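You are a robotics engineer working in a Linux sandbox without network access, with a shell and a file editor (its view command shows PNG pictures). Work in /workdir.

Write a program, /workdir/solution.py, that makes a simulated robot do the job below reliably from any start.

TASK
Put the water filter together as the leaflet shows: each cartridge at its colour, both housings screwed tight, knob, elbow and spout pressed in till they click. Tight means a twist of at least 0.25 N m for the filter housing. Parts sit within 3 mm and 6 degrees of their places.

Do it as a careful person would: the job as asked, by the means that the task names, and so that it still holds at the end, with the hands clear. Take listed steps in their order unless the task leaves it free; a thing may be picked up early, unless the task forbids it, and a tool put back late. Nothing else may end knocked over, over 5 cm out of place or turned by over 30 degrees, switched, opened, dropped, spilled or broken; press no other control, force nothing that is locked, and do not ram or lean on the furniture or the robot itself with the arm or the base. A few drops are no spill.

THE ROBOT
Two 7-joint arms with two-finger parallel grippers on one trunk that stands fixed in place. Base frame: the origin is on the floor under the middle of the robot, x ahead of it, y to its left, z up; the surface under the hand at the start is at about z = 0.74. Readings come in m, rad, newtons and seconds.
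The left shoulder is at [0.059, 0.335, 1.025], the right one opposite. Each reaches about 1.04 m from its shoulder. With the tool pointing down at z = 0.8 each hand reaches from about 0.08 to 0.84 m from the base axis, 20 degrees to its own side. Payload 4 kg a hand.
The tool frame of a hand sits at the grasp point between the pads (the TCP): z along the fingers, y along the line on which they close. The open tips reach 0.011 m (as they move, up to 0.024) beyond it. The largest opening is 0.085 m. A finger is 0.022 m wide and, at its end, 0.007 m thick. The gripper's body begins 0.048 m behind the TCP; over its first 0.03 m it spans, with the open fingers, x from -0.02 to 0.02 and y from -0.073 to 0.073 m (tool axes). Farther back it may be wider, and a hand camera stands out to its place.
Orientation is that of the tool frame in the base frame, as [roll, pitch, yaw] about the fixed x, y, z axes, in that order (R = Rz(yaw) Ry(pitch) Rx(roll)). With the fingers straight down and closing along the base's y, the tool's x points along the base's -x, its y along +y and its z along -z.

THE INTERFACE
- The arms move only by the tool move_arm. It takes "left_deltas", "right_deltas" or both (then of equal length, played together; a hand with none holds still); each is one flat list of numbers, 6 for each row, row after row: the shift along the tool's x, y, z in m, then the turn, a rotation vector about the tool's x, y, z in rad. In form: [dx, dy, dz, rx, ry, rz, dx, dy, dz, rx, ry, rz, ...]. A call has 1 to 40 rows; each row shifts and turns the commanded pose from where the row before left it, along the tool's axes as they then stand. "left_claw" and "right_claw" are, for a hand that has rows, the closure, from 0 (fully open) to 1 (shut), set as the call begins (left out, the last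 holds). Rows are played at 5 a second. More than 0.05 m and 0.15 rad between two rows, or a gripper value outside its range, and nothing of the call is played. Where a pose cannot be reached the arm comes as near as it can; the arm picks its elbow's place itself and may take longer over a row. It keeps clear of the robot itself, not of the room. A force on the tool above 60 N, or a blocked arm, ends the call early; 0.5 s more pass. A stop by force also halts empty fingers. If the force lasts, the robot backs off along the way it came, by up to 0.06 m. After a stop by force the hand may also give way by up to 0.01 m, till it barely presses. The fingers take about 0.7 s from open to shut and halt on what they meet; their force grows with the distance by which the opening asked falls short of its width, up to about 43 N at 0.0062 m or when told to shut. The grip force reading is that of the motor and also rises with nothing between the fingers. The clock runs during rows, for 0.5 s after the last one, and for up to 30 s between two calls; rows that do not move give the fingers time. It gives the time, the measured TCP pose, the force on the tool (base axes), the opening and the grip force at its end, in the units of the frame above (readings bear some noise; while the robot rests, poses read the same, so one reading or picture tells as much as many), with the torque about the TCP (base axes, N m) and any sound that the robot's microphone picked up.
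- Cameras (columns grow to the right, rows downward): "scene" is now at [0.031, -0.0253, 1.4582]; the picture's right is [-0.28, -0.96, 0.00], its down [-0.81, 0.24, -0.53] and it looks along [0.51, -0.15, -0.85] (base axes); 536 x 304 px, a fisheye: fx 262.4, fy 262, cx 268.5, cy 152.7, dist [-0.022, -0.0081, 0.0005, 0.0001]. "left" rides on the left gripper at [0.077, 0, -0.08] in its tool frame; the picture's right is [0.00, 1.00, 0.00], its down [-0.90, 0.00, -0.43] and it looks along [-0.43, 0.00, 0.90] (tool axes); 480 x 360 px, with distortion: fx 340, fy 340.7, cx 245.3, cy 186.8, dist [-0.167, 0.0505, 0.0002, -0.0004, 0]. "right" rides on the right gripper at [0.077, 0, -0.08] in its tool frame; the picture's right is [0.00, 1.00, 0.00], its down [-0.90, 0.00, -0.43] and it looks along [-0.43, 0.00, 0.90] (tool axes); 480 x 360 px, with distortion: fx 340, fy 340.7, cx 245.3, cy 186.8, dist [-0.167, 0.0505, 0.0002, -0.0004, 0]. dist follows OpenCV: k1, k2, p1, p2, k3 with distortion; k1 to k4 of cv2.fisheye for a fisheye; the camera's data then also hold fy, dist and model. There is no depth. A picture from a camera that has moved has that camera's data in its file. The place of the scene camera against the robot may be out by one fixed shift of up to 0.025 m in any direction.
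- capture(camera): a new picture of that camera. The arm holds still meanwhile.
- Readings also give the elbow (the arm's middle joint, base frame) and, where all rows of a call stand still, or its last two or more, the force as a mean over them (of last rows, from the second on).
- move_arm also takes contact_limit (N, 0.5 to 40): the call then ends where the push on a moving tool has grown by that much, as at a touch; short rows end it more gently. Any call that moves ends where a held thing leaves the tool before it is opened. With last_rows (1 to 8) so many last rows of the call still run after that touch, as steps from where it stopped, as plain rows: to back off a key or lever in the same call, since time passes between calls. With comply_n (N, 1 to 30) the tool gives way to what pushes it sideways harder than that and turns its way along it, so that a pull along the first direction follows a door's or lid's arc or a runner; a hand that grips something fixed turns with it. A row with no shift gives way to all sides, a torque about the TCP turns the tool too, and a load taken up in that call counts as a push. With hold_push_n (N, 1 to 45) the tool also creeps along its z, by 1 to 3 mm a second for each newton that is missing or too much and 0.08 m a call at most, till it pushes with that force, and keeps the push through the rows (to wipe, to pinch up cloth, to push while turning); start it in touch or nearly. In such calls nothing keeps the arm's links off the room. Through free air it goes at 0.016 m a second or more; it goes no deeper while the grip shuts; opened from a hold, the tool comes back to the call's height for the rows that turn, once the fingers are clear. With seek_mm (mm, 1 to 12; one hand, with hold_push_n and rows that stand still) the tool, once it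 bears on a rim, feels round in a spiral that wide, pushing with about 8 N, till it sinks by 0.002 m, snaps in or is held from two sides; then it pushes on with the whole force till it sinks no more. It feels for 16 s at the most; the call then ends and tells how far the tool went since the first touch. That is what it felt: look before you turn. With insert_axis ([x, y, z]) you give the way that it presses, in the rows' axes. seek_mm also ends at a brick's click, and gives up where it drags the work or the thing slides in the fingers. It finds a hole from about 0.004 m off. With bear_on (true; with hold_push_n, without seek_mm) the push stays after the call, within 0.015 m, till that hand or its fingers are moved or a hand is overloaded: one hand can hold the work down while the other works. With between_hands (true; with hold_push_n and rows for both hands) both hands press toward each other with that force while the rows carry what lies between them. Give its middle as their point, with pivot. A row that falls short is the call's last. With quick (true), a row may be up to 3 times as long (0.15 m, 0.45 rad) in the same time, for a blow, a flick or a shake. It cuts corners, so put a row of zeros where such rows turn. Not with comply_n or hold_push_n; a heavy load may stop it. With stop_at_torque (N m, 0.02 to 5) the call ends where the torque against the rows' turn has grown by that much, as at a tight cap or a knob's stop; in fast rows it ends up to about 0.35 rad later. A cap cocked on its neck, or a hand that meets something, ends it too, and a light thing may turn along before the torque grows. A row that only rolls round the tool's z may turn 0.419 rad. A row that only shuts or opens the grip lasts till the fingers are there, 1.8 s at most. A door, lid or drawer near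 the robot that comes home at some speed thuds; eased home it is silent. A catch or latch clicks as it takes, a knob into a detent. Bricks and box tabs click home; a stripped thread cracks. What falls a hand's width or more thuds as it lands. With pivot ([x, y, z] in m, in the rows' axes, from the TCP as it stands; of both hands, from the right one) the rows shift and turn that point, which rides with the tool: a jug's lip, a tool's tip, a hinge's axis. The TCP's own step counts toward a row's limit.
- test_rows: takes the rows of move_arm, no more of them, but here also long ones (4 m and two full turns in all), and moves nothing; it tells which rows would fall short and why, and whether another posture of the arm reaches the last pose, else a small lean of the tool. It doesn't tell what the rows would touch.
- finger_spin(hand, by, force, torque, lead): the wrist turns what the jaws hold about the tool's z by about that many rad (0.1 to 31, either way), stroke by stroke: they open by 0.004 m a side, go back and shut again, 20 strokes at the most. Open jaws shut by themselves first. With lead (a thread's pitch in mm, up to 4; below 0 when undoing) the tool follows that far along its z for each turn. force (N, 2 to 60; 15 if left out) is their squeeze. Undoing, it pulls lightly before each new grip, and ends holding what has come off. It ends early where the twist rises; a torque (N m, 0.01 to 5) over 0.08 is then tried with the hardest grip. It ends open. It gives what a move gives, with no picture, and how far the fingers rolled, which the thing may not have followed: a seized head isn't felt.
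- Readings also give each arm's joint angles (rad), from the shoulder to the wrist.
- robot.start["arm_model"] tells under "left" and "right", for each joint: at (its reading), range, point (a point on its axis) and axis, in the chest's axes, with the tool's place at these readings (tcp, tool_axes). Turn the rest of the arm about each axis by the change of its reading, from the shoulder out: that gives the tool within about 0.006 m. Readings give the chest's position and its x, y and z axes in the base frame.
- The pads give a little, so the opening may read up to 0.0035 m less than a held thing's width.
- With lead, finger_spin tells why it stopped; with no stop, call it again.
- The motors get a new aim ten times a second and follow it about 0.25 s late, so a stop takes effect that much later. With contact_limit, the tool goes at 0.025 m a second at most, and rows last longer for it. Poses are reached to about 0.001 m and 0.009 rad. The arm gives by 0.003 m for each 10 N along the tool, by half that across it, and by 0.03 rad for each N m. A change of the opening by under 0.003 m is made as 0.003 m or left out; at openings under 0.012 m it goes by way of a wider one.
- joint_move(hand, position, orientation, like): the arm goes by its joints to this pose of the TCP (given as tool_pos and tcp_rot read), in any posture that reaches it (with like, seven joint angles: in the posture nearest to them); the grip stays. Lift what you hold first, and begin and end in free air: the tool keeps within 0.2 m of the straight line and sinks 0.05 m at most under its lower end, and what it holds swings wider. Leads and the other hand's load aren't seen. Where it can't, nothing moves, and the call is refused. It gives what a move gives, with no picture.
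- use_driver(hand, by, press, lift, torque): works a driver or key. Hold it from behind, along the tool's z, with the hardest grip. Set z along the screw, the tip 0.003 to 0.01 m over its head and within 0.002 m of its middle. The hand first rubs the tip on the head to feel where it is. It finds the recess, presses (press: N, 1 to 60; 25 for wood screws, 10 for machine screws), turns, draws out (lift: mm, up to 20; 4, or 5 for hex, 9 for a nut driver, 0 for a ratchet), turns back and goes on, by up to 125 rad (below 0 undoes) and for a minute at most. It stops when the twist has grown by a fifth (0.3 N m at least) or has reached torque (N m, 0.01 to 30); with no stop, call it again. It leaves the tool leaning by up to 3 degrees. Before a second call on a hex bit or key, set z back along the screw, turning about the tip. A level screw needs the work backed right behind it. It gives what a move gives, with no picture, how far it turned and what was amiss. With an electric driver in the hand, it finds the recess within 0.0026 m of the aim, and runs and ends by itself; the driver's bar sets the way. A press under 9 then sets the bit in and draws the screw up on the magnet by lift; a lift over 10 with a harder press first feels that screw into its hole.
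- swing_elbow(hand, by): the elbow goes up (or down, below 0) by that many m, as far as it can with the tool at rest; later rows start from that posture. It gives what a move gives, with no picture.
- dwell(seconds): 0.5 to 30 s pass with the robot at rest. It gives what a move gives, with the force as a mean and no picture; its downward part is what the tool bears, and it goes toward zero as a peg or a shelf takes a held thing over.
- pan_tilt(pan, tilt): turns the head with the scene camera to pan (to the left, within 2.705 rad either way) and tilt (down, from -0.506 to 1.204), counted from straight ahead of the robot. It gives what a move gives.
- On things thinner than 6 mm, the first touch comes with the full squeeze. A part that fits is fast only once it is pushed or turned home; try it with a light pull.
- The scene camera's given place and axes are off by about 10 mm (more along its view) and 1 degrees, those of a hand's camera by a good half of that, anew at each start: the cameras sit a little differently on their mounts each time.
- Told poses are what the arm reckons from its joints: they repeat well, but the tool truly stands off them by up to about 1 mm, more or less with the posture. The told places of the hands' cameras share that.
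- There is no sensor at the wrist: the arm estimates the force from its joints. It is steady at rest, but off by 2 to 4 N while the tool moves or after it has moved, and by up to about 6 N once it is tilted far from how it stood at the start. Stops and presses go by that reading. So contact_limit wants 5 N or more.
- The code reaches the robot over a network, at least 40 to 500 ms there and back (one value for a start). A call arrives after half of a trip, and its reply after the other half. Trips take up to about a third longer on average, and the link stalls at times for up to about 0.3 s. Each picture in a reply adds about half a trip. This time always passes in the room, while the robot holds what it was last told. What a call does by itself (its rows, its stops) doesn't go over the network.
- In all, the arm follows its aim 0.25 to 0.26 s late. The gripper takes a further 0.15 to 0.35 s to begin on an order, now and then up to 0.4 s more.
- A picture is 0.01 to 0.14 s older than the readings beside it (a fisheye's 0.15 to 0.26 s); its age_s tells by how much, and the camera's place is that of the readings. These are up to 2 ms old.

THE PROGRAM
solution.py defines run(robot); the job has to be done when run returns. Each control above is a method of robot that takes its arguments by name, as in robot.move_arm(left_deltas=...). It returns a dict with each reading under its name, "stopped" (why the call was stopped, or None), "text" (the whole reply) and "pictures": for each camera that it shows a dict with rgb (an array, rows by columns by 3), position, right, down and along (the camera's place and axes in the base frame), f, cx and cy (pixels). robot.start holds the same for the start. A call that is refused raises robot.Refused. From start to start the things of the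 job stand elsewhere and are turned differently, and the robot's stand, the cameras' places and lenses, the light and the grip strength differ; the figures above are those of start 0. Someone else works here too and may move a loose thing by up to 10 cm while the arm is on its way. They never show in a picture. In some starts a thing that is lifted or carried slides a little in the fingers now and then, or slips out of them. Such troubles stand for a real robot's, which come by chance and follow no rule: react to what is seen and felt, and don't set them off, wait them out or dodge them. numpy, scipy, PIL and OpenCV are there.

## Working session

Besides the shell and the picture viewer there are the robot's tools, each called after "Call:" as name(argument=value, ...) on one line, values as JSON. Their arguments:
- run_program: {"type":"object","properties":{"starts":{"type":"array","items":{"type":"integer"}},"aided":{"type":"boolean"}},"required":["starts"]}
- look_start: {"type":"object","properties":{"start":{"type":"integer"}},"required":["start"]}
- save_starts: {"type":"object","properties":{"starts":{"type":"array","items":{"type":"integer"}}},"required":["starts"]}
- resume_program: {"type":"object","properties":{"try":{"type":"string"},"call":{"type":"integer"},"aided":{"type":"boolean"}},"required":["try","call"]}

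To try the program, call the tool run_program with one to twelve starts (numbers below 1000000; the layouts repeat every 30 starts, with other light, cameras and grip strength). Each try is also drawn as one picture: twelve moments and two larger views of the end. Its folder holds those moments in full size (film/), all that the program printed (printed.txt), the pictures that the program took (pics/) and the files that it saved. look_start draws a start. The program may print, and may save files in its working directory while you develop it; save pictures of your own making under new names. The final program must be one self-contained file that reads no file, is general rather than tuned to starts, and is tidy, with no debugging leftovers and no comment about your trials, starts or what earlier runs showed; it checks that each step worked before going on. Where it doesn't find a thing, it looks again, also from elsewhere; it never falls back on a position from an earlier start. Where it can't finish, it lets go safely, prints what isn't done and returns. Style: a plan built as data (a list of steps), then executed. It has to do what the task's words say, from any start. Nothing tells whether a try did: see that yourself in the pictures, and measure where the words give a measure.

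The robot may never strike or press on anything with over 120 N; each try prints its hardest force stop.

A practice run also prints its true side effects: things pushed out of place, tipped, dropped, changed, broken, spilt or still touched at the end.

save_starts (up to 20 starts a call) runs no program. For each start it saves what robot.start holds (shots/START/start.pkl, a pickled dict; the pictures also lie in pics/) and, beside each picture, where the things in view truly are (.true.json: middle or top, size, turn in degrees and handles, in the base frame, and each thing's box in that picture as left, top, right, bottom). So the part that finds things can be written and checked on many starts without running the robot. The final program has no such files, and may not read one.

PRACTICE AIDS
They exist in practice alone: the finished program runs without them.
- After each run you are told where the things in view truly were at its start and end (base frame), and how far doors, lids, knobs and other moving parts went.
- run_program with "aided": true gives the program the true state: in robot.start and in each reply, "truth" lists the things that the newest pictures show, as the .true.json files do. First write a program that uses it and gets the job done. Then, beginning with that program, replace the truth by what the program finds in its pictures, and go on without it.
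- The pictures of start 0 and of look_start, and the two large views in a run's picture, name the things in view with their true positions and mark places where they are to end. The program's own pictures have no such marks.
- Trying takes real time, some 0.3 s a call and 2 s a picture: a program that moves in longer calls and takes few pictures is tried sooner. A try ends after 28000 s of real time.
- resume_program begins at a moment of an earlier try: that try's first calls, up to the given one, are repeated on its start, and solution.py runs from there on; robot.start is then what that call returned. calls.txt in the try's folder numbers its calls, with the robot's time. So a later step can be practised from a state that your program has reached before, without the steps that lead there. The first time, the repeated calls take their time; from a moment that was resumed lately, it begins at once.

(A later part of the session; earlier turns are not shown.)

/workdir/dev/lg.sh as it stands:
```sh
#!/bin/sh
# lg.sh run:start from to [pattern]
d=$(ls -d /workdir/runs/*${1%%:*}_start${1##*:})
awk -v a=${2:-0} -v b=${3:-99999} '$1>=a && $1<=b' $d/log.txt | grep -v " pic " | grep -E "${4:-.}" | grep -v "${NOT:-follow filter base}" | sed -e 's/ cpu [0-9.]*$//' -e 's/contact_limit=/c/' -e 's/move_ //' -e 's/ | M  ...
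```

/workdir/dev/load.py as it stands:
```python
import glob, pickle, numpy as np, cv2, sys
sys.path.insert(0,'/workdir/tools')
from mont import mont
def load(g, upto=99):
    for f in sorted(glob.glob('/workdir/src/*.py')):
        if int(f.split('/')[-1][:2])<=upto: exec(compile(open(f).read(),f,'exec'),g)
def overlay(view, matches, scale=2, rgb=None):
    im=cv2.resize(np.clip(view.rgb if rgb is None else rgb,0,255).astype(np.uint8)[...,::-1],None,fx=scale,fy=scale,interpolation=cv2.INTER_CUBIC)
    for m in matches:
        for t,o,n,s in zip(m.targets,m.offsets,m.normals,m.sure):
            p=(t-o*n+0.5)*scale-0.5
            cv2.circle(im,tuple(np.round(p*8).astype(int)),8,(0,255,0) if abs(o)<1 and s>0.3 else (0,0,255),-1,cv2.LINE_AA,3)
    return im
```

Call:
run_program(starts=[30,5,69,6,43,74,8], aided=true)

```text
start 30: the program ran to its end; ended at 209 s after 75 calls; force stops 0; side effects: none; picture: runs/015_start30/film.png
truly, at the start (base frame, m): sealing ring middle [0.551, 0.265, 0.761], turned -90.0 degrees; pleated cartridge middle [0.636, 0.18, 0.798], turned -90.0 degrees; centring ring middle [0.715, 0.182, 0.756], turned -145.0 degrees; sealing ring middle [0.551, 0.18, 0.761], turned -90.0 degrees; resin cartridge middle [0.7, 0.266, 0.798], turned 177.0 degrees; centring ring middle [0.47, 0.261, 0.744], turned 160.0 degrees; filter housing middle [0.765, -0.171, 0.777], turned 170.0 degrees; filter housing middle [0.736, -0.255, 0.777], turned -123.0 degrees; swan neck spout middle [0.626, -0.2, 0.817], turned -90.0 degrees; inlet elbow middle [0.571, -0.169, 0.76], turned 39.0 degrees; valve knob middle [0.489, -0.262, 0.756], turned -42.0 degrees; filter base middle [0.661, 0.01, 0.784], turned -90.0 degrees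; filter parts board middle [0.641, 0.01, 0.754], turned -90.0 degrees
truly, at the end (base frame, m): sealing ring middle [0.55, 0.265, 0.761], turned -90.0 degrees; pleated cartridge middle [0.636, 0.18, 0.798], turned -90.0 degrees; sealing ring middle [0.551, 0.18, 0.761], turned -90.0 degrees; resin cartridge middle [0.7, 0.266, 0.798], turned 177.0 degrees; centring ring middle [0.47, 0.261, 0.744], turned 160.0 degrees; filter housing middle [0.765, -0.171, 0.777], turned 170.0 degrees; filter housing middle [0.736, -0.255, 0.777], turned -123.0 degrees; swan neck spout middle [0.626, -0.2, 0.817], turned -90.0 degrees; inlet elbow middle [0.571, -0.169, 0.76], turned 39.0 degrees; valve knob middle [0.489, -0.262, 0.756], turned -42.0 degrees
sealing ring round the white boss: the sealing ring cannot be made out in the fingers
sealing ring round the white boss: the sealing ring cannot be made out in the fingers
sealing ring round the white boss: the sealing ring cannot be made out in the fingers
sealing ring round the white boss: the sealing ring cannot be made out in the fingers
not done: sealing ring round the white boss
not done: sealing ring round the orange boss
not done: pleated cartridge on the white boss
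not done: resin cartridge on the orange boss
not done: centring ring on the pleated cartridge
not done: centring ring on the resin cartridge
not done: housing screwed over the pleated cartridge
not done: housing screwed over the resin cartridge
not done: knob clicked onto the valve
not done: elbow clicked into the blue port
not done: spout clicked into the chrome port
end 208.8 calls 75 pics 27 cpu 46

start 5: the program ran to its end; ended at 204 s after 72 calls; force stops 0; side effects: none; picture: runs/015_start5/film.png
truly, at the start (base frame, m): sealing ring middle [0.749, -0.315, 0.761], turned 90.0 degrees; pleated cartridge middle [0.619, -0.257, 0.798], turned 99.0 degrees; centring ring middle [0.535, -0.292, 0.756], turned -166.0 degrees; sealing ring middle [0.749, -0.23, 0.761], turned 90.0 degrees; resin cartridge middle [0.641, -0.318, 0.798], turned 162.0 degrees; centring ring middle [0.742, -0.027, 0.756], turned -60.0 degrees; filter housing middle [0.574, 0.115, 0.808], turned 90.0 degrees; filter housing middle [0.486, 0.229, 0.772], turned 45.0 degrees; swan neck spout middle [0.674, 0.15, 0.817], turned 90.0 degrees; inlet elbow middle [0.717, 0.12, 0.76], turned -120.0 degrees; valve knob middle [0.775, 0.205, 0.762], turned -31.0 degrees; water filter leaflet middle [0.396, -0.067, 0.873], turned 89.0 degrees; filter base middle [0.639, -0.06, 0.784], turned 90.0 degrees; teal t-shirt middle [0.543, -0.528, 0.776], its own corners (two of the hem, then the upper outer ends) [[0.539, -0.449, 0.745], [0.547, -0.521, 0.745], [0.445, -0.577, 0.745], [0.62, -0.473, 0.745]], the middle of its top edge [0.52, -0.612, 0.749], 21% lying open; filter parts board middle [0.659, -0.06, 0.754], turned 90.0 degrees; ironing tray middle [0.534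, -0.525, 0.755], turned 180.0 degrees
truly, at the end (base frame, m): sealing ring middle [0.751, -0.315, 0.761], turned 89.0 degrees; pleated cartridge middle [0.619, -0.257, 0.798], turned 99.0 degrees; centring ring middle [0.535, -0.292, 0.756], turned -166.0 degrees; sealing ring middle [0.749, -0.23, 0.761], turned 90.0 degrees; resin cartridge middle [0.641, -0.318, 0.798], turned 162.0 degrees; centring ring middle [0.742, -0.027, 0.756], turned -60.0 degrees; filter housing middle [0.574, 0.115, 0.808], turned 90.0 degrees; filter housing middle [0.486, 0.229, 0.772], turned 45.0 degrees; swan neck spout middle [0.675, 0.152, 0.816], turned 90.0 degrees; teal t-shirt middle [0.543, -0.528, 0.776], its own corners (two of the hem, then the upper outer ends) [[0.539, -0.449, 0.745], [0.547, -0.521, 0.745], [0.445, -0.577, 0.745], [0.62, -0.473, 0.745]], the middle of its top edge [0.52, -0.612, 0.749], 21% lying open; ironing tray middle [0.534, -0.525, 0.755], turned 180.0 degrees
sealing ring round the white boss: the sealing ring cannot be made out in the fingers
sealing ring round the white boss: the sealing ring cannot be made out in the fingers
sealing ring round the white boss: the sealing ring cannot be made out in the fingers
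sealing ring round the white boss: the sealing ring cannot be made out in the fingers
not done: sealing ring round the white boss
not done: sealing ring round the orange boss
not done: pleated cartridge on the white boss
not done: resin cartridge on the orange boss
not done: centring ring on the pleated cartridge
not done: centring ring on the resin cartridge
not done: housing screwed over the pleated cartridge
not done: housing screwed over the resin cartridge
not done: knob clicked onto the valve
not done: elbow clicked into the blue port
not done: spout clicked into the chrome port
end 204.0 calls 72 pics 27 cpu 47

start 69: the program ran to its end; ended at 195 s after 75 calls; force stops 0; side effects: none; picture: runs/015_start69/film.png
truly, at the start (base frame, m): sealing ring middle [0.749, -0.265, 0.761], turned 90.0 degrees; pleated cartridge middle [0.673, -0.208, 0.798], turned 121.0 degrees; centring ring middle [0.498, -0.307, 0.744], turned -129.0 degrees; sealing ring middle [0.749, -0.18, 0.761], turned 90.0 degrees; resin cartridge middle [0.637, -0.271, 0.798], turned 69.0 degrees; centring ring middle [0.77, -0.078, 0.756], turned 143.0 degrees; filter housing middle [0.565, 0.165, 0.777], turned -97.0 degrees; filter housing middle [0.583, 0.284, 0.777], turned 83.0 degrees; swan neck spout middle [0.674, 0.2, 0.817], turned 90.0 degrees; inlet elbow middle [0.725, 0.21, 0.76], turned 155.0 degrees; valve knob middle [0.776, 0.277, 0.762], turned -62.0 degrees; water filter leaflet middle [0.38, -0.018, 0.873], turned 90.0 degrees; filter base middle [0.639, -0.01, 0.784], turned 90.0 degrees; teal t-shirt middle [0.543, -0.478, 0.776], its own corners (two of the hem, then the upper outer ends) [[0.539, -0.399, 0.745], [0.547, -0.471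, 0.745], [0.445, -0.527, 0.745], [0.62, -0.423, 0.745]], the middle of its top edge [0.52, -0.562, 0.749], 21% lying open; filter parts board middle [0.659, -0.01, 0.754], turned 90.0 degrees; ironing tray middle [0.534, -0.475, 0.755], turned 180.0 degrees
truly, at the end (base frame, m): sealing ring middle [0.752, -0.265, 0.761], turned 87.0 degrees; pleated cartridge middle [0.673, -0.208, 0.798], turned 121.0 degrees; centring ring middle [0.498, -0.307, 0.744], turned -129.0 degrees; sealing ring middle [0.749, -0.18, 0.761], turned 90.0 degrees; resin cartridge middle [0.637, -0.271, 0.798], turned 69.0 degrees; centring ring middle [0.77, -0.078, 0.756], turned 143.0 degrees; filter housing middle [0.565, 0.165, 0.777], turned -97.0 degrees; filter housing middle [0.583, 0.284, 0.778], turned 83.0 degrees; swan neck spout middle [0.675, 0.202, 0.816], turned 95.0 degrees; inlet elbow middle [0.725, 0.21, 0.76], turned 155.0 degrees; teal t-shirt middle [0.543, -0.478, 0.776], its own corners (two of the hem, then the upper outer ends) [[0.539, -0.399, 0.745], [0.547, -0.471, 0.745], [0.445, -0.527, 0.745], [0.62, -0.423, 0.745]], the middle of its top edge [0.52, -0.562, 0.749], 21% lying open; ironing tray middle [0.534, -0.475, 0.755], turned 180.0 degrees
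sealing ring round the white boss: the right hand closed to 24 mm, not to 52 mm
sealing ring round the white boss: the right hand closed to 24 mm, not to 52 mm
sealing ring round the white boss: the right hand closed to 24 mm, not to 52 mm
sealing ring round the white boss: the right hand closed to 24 mm, not to 52 mm
not done: sealing ring round the white boss
not done: sealing ring round the orange boss
not done: pleated cartridge on the white boss
not done: resin cartridge on the orange boss
not done: centring ring on the pleated cartridge
not done: centring ring on the resin cartridge
not done: housing screwed over the pleated cartridge
not done: housing screwed over the resin cartridge
not done: knob clicked onto the valve
not done: elbow clicked into the blue port
not done: spout clicked into the chrome port
end 195.1 calls 75 pics 24 cpu 41

start 6: the program ran to its end; ended at 246 s after 74 calls; force stops 0; side effects: none; picture: runs/015_start6/film.png
truly, at the start (base frame, m): sealing ring middle [0.749, -0.165, 0.761], turned 90.0 degrees; pleated cartridge middle [0.664, -0.08, 0.798], turned 90.0 degrees; centring ring middle [0.499, -0.217, 0.744], turned 23.0 degrees; sealing ring middle [0.749, -0.08, 0.761], turned 90.0 degrees; resin cartridge middle [0.689, -0.133, 0.798], turned 80.0 degrees; centring ring middle [0.844, -0.195, 0.744], turned -134.0 degrees; filter housing middle [0.574, 0.265, 0.808], turned 90.0 degrees; filter housing middle [0.539, 0.346, 0.777], turned 172.0 degrees; swan neck spout middle [0.674, 0.3, 0.817], turned 90.0 degrees; inlet elbow middle [0.721, 0.258, 0.76], turned -1.0 degrees; valve knob middle [0.823, 0.365, 0.75], turned 1.0 degrees; water filter leaflet middle [0.389, 0.073, 0.873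], turned 90.0 degrees; teal t-shirt middle [0.543, -0.378, 0.776], its own corners (two of the hem, then the upper outer ends) [[0.539, -0.299, 0.745], [0.547, -0.371, 0.745], [0.445, -0.427, 0.745], [0.62, -0.323, 0.745]], the middle of its top edge [0.52, -0.462, 0.749], 21% lying open; filter base middle [0.639, 0.09, 0.784], turned 90.0 degrees; ironing tray middle [0.534, -0.375, 0.755], turned 180.0 degrees; filter parts board middle [0.659, 0.09, 0.754], turned 90.0 degrees
truly, at the end (base frame, m): sealing ring middle [0.752, -0.164, 0.761], turned 89.0 degrees; pleated cartridge middle [0.664, -0.08, 0.798], turned 90.0 degrees; centring ring middle [0.499, -0.217, 0.744], turned 23.0 degrees; sealing ring middle [0.749, -0.08, 0.761], turned 90.0 degrees; resin cartridge middle [0.689, -0.133, 0.798], turned 80.0 degrees; centring ring middle [0.844, -0.195, 0.744], turned -134.0 degrees; filter housing middle [0.574, 0.265, 0.808], turned 90.0 degrees; filter housing middle [0.539, 0.346, 0.777], turned 172.0 degrees; swan neck spout middle [0.675, 0.302, 0.816], turned 91.0 degrees; inlet elbow middle [0.721, 0.258, 0.76], turned -1.0 degrees; teal t-shirt middle [0.543, -0.378, 0.776], its own corners (two of the hem, then the upper outer ends) [[0.539, -0.299, 0.745], [0.547, -0.371, 0.745], [0.445, -0.427, 0.745], [0.62, -0.323, 0.745]], the middle of its top edge [0.52, -0.462, 0.749], 21% lying open; ironing tray middle [0.534, -0.375, 0.755], turned 180.0 degrees
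sealing ring round the white boss: the sealing ring cannot be made out in the fingers
sealing ring round the white boss: the sealing ring cannot be made out in the fingers
sealing ring round the white boss: the sealing ring cannot be made out in the fingers
sealing ring round the white boss: the sealing ring cannot be made out in the fingers
not done: sealing ring round the white boss
not done: sealing ring round the orange boss
not done: pleated cartridge on the white boss
not done: resin cartridge on the orange boss
not done: centring ring on the pleated cartridge
not done: centring ring on the resin cartridge
not done: housing screwed over the pleated cartridge
not done: housing screwed over the resin cartridge
not done: knob clicked onto the valve
not done: elbow clicked into the blue port
not done: spout clicked into the chrome port
end 245.7 calls 74 pics 27 cpu 45

start 43: the program ran to its end; ended at 293 s after 110 calls; force stops 0; side effects: none; picture: runs/015_start43/film.png
truly, at the start (base frame, m): sealing ring middle [0.749, -0.315, 0.761], turned 90.0 degrees; pleated cartridge middle [0.674, -0.249, 0.798], turned -151.0 degrees; centring ring middle [0.822, -0.392, 0.744], turned 103.0 degrees; sealing ring middle [0.749, -0.23, 0.761], turned 90.0 degrees; resin cartridge middle [0.616, -0.303, 0.798], turned -72.0 degrees; centring ring middle [0.557, -0.298, 0.756], turned -77.0 degrees; filter housing middle [0.574, 0.115, 0.808], turned 90.0 degrees; filter housing middle [0.532, 0.19, 0.776], turned 55.0 degrees; swan neck spout middle [0.674, 0.15, 0.817], turned 90.0 degrees; inlet elbow middle [0.825, 0.115, 0.748], turned 127.0 degrees; valve knob middle [0.723, 0.214, 0.762], turned 58.0 degrees; water filter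 leaflet middle [0.394, -0.06, 0.873], turned 90.0 degrees; teal t-shirt middle [0.543, -0.528, 0.776], its own corners (two of the hem, then the upper outer ends) [[0.539, -0.449, 0.745], [0.547, -0.521, 0.745], [0.445, -0.577, 0.745], [0.62, -0.473, 0.745]], the middle of its top edge [0.52, -0.612, 0.749], 21% lying open; filter base middle [0.639, -0.06, 0.784], turned 90.0 degrees; ironing tray middle [0.534, -0.525, 0.755], turned 180.0 degrees; filter parts board middle [0.659, -0.06, 0.754], turned 90.0 degrees
truly, at the end (base frame, m): sealing ring middle [0.75, -0.313, 0.761], turned 89.0 degrees; pleated cartridge middle [0.674, -0.249, 0.798], turned -151.0 degrees; centring ring middle [0.822, -0.392, 0.744], turned 103.0 degrees; sealing ring middle [0.749, -0.23, 0.761], turned 90.0 degrees; resin cartridge middle [0.616, -0.303, 0.798], turned -72.0 degrees; centring ring middle [0.557, -0.298, 0.756], turned -77.0 degrees; filter housing middle [0.574, 0.115, 0.808], turned 90.0 degrees; filter housing middle [0.532, 0.19, 0.776], turned 55.0 degrees; swan neck spout middle [0.675, 0.152, 0.816], turned 91.0 degrees; teal t-shirt middle [0.543, -0.528, 0.776], its own corners (two of the hem, then the upper outer ends) [[0.539, -0.449, 0.745], [0.547, -0.521, 0.745], [0.445, -0.577, 0.745], [0.62, -0.473, 0.745]], the middle of its top edge [0.52, -0.612, 0.749], 21% lying open; ironing tray middle [0.534, -0.525, 0.755], turned 180.0 degrees
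sealing ring round the white boss: the sealing ring cannot be made out in the fingers
sealing ring round the white boss: the sealing ring cannot be made out in the fingers
sealing ring round the white boss: the sealing ring cannot be made out in the fingers
sealing ring round the white boss: the sealing ring cannot be made out in the fingers
not done: sealing ring round the white boss
not done: sealing ring round the orange boss
not done: pleated cartridge on the white boss
not done: resin cartridge on the orange boss
not done: centring ring on the pleated cartridge
not done: centring ring on the resin cartridge
not done: housing screwed over the pleated cartridge
not done: housing screwed over the resin cartridge
not done: knob clicked onto the valve
not done: elbow clicked into the blue port
not done: spout clicked into the chrome port
end 292.6 calls 110 pics 43 cpu 52

start 74: the program ran to its end; ended at 276 s after 109 calls; force stops 0; side effects: none; picture: runs/015_start74/film.png
truly, at the start (base frame, m): sealing ring middle [0.749, -0.265, 0.761], turned 90.0 degrees; pleated cartridge middle [0.65, -0.208, 0.798], turned -65.0 degrees; centring ring middle [0.562, -0.301, 0.756], turned -173.0 degrees; sealing ring middle [0.749, -0.18, 0.761], turned 90.0 degrees; resin cartridge middle [0.639, -0.301, 0.798], turned -35.0 degrees; centring ring middle [0.801, 0.05, 0.755], turned 44.0 degrees; filter housing middle [0.568, 0.175, 0.777], turned 149.0 degrees; filter housing middle [0.545, 0.281, 0.776], turned 161.0 degrees; swan neck spout middle [0.674, 0.2, 0.817], turned 90.0 degrees; inlet elbow middle [0.754, 0.172, 0.776], turned 90.0 degrees; valve knob middle [0.718, 0.242, 0.762], turned 12.0 degrees; water filter leaflet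 middle [0.395, -0.014, 0.873], turned 90.0 degrees; teal t-shirt middle [0.543, -0.478, 0.776], its own corners (two of the hem, then the upper outer ends) [[0.539, -0.399, 0.745], [0.547, -0.471, 0.745], [0.445, -0.527, 0.745], [0.62, -0.423, 0.745]], the middle of its top edge [0.52, -0.562, 0.749], 21% lying open; filter base middle [0.639, -0.01, 0.784], turned 90.0 degrees; ironing tray middle [0.534, -0.475, 0.755], turned 180.0 degrees; filter parts board middle [0.659, -0.01, 0.754], turned 90.0 degrees
truly, at the end (base frame, m): sealing ring middle [0.753, -0.264, 0.761], turned 85.0 degrees; pleated cartridge middle [0.65, -0.208, 0.798], turned -65.0 degrees; centring ring middle [0.562, -0.301, 0.756], turned -173.0 degrees; sealing ring middle [0.749, -0.18, 0.761], turned 90.0 degrees; resin cartridge middle [0.639, -0.301, 0.798], turned -35.0 degrees; centring ring middle [0.802, 0.05, 0.755], turned 44.0 degrees; filter housing middle [0.568, 0.175, 0.777], turned 149.0 degrees; filter housing middle [0.545, 0.281, 0.777], turned 161.0 degrees; swan neck spout middle [0.675, 0.202, 0.816], turned 94.0 degrees; inlet elbow middle [0.754, 0.172, 0.776], turned 90.0 degrees; valve knob middle [0.718, 0.242, 0.762], turned 12.0 degrees; teal t-shirt middle [0.543, -0.478, 0.776], its own corners (two of the hem, then the upper outer ends) [[0.539, -0.399, 0.745], [0.547, -0.471, 0.745], [0.445, -0.527, 0.745], [0.62, -0.423, 0.745]], the middle of its top edge [0.52, -0.562, 0.749], 21% lying open; ironing tray middle [0.534, -0.475, 0.755], turned 180.0 degrees
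sealing ring round the white boss: the right hand closed to 24 mm, not to 52 mm
sealing ring round the white boss: the right hand closed to 24 mm, not to 52 mm
sealing ring round the white boss: the right hand closed to 24 mm, not to 52 mm
sealing ring round the white boss: the right hand closed to 24 mm, not to 52 mm
not done: sealing ring round the white boss
not done: sealing ring round the orange boss
not done: pleated cartridge on the white boss
not done: resin cartridge on the orange boss
not done: centring ring on the pleated cartridge
not done: centring ring on the resin cartridge
not done: housing screwed over the pleated cartridge
not done: housing screwed over the resin cartridge
not done: knob clicked onto the valve
not done: elbow clicked into the blue port
not done: spout clicked into the chrome port
end 275.6 calls 109 pics 40 cpu 44

start 8: the program ran to its end; ended at 269 s after 95 calls; force stops 0; side effects: none; picture: runs/015_start8/film.png
truly, at the start (base frame, m): sealing ring middle [0.601, 0.215, 0.761], turned -90.0 degrees; pleated cartridge middle [0.731, 0.137, 0.798], turned -70.0 degrees; centring ring middle [0.8, 0.237, 0.756], turned -53.0 degrees; sealing ring middle [0.601, 0.13, 0.761], turned -90.0 degrees; resin cartridge middle [0.686, 0.215, 0.798], turned -90.0 degrees; centring ring middle [0.486, -0.109, 0.744], turned 101.0 degrees; filter housing middle [0.75, -0.216, 0.777], turned -114.0 degrees; filter housing middle [0.867, -0.327, 0.772], turned -88.0 degrees; swan neck spout middle [0.676, -0.25, 0.817], turned -90.0 degrees; inlet elbow middle [0.636, -0.226, 0.76], turned -71.0 degrees; valve knob middle [0.575, -0.265, 0.762], turned -1.0 degrees
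truly, at the end (base frame, m): sealing ring middle [0.6, 0.215, 0.761], turned -90.0 degrees; pleated cartridge middle [0.731, 0.137, 0.798], turned -70.0 degrees; centring ring middle [0.8, 0.237, 0.756], turned -53.0 degrees; sealing ring middle [0.601, 0.13, 0.761], turned -90.0 degrees; resin cartridge middle [0.686, 0.215, 0.798], turned -90.0 degrees; centring ring middle [0.486, -0.109, 0.744], turned 101.0 degrees; filter housing middle [0.75, -0.216, 0.777], turned -114.0 degrees; filter housing middle [0.867, -0.327, 0.772], turned -88.0 degrees; swan neck spout middle [0.675, -0.252, 0.816], turned -89.0 degrees; inlet elbow middle [0.636, -0.226, 0.76], turned -71.0 degrees; valve knob middle [0.575, -0.265, 0.762], turned -1.0 degrees
sealing ring round the white boss: the sealing ring cannot be made out in the fingers
sealing ring round the white boss: the sealing ring cannot be made out in the fingers
sealing ring round the white boss: the sealing ring cannot be made out in the fingers
sealing ring round the white boss: the sealing ring cannot be made out in the fingers
not done: sealing ring round the white boss
not done: sealing ring round the orange boss
not done: pleated cartridge on the white boss
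not done: resin cartridge on the orange boss
not done: centring ring on the pleated cartridge
not done: centring ring on the resin cartridge
not done: housing screwed over the pleated cartridge
not done: housing screwed over the resin cartridge
not done: knob clicked onto the valve
not done: elbow clicked into the blue port
not done: spout clicked into the chrome port
end 268.9 calls 95 pics 27 cpu 45
```

```bash
cd /workdir; for s in 30 5 69 43; do dev/lg.sh 015:$s 100 175 "shut|take/slide|follow seal" | head -6; done; cd dev; python3 rl.py 015:69 raw 18 raw 19 raw 20
```

```text
 135.9 follow sealing ring close_in/locate/track [17] share 0.91 n 138 moved -1.9 -0.7 0.2 0.0deg ERR -1.3 -0.9 0.7 tilt 0.0/0 true 551 265 761
 139.5 follow sealing ring close_in/locate/track [17, 18] share 0.88 n 283 moved -0.0 0.0 -0.2 1.5deg ERR -1.3 -0.9 0.5 tilt 0.1/0 true 551 265 761
 143.6 # 47 take/close_in/shut L 1 left_claw=0.44 | p -254.8 -111.7 39.5 | F 0.0 -0.4 0.4 | w 48.3 g1 
 145.1 # 48 take/slide/play L 4 | p -255.1 -111.6 130.2 | F 0.1 0.2 -1.0 | w 48.3 g0 
 153.7 follow sealing ring line_up/measure_grip/track [19, 20] share 0.07 n 21 moved -1.4 1.7 0.2 5.0deg ERR 120.6 -124.3 79.8 tilt 4.8/0 true 551 180 761
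 153.7 follow sealing ring line_up/measure_grip/track [19, 20] share 0.08 n 23 moved -1.7 -3.2 2.0 6.1deg ERR 120.3 -129.2 81.6 tilt 6.0/0 true 551 180 761
 121.9 follow sealing ring close_in/locate/track [17] share 1.00 n 181 moved 0.1 -0.6 0.2 0.1deg ERR -0.8 -0.5 0.3 tilt 0.1/0 true 749 -315 761
 125.6 follow sealing ring close_in/locate/track [17, 18] share 0.94 n 363 moved 0.2 0.1 -0.3 0.1deg ERR -0.6 -0.4 -0.1 tilt 0.2/0 true 749 -315 761
 129.3 # 45 take/close_in/shut R 1 right_claw=0.41 | p -253.1 -108.8 40.2 | F -0.1 0.2 1.6 | w 50.7 g1 
 130.5 # 46 take/slide/play R 3 | p -253.1 -107.9 130.8 | F 0.6 -0.7 -0.5 | w 50.3 g0 
 138.2 follow sealing ring line_up/measure_grip/track [19, 20] share 0.04 n 12 moved 0.6 0.9 -3.5 5.0deg ERR -122.1 126.5 75.9 tilt 4.7/0 true 749 -230 761
 138.2 follow sealing ring line_up/measure_grip/track [19, 20] share 0.23 n 74 moved -7.8 -12.3 -8.7 21.2deg ERR -130.5 113.2 70.8 tilt 20.6/0 true 749 -230 761
 130.7 follow sealing ring close_in/locate/track [17] share 1.00 n 181 moved 0.1 -0.2 0.9 0.1deg ERR 0.6 -0.7 0.8 tilt 0.1/0 true 749 -265 761
 134.6 follow sealing ring close_in/locate/track [17, 18] share 0.90 n 358 moved -0.1 0.5 -0.7 0.1deg ERR 0.5 -0.2 0.2 tilt 0.0/0 true 749 -265 761
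 139.7 # 45 take/close_in/shut R 1 right_claw=1.00 | p -250.9 -110.0 42.4 | F 1.5 1.3 1.5 | w 24.2 g43 
 146.6 follow sealing ring close_in/locate/track [19] share 1.00 n 182 moved 1.7 0.7 0.4 0.1deg ERR 0.2 0.5 0.5 tilt 0.1/0 true 751 -265 761
 150.6 follow sealing ring close_in/locate/track [19, 20] share 0.94 n 371 moved 0.1 0.0 -0.5 0.4deg ERR 0.2 0.6 0.0 tilt 0.1/0 true 751 -265 761
 155.7 # 54 take/close_in/shut R 1 right_claw=1.00 | p -251.9 -111.2 43.2 | F -1.1 0.0 1.5 | w 24.2 g43 
```

```bash
cd /workdir && wc -l src/*.py && cat build.sh
```

```text
    10 src/00_head.py
    95 src/10_geometry.py
   167 src/20_solids.py
    51 src/30_things.py
    85 src/35_kinds.py
    89 src/40_arm.py
   204 src/50_view.py
   159 src/55_search.py
   168 src/57_scene.py
   241 src/60_motion.py
   209 src/62_grips.py
   162 src/70_lookout.py
   320 src/75_job.py
    42 src/80_plan.py
  2002 total
#!/bin/sh
cd /workdir
if [ -n "$1" ]; then cat src/*.py dev/spy.py $2 > solution.py; else cat src/*.py > solution.py; fi
python3 -c "import ast;ast.parse(open('solution.py').read())" && wc -l solution.py
```

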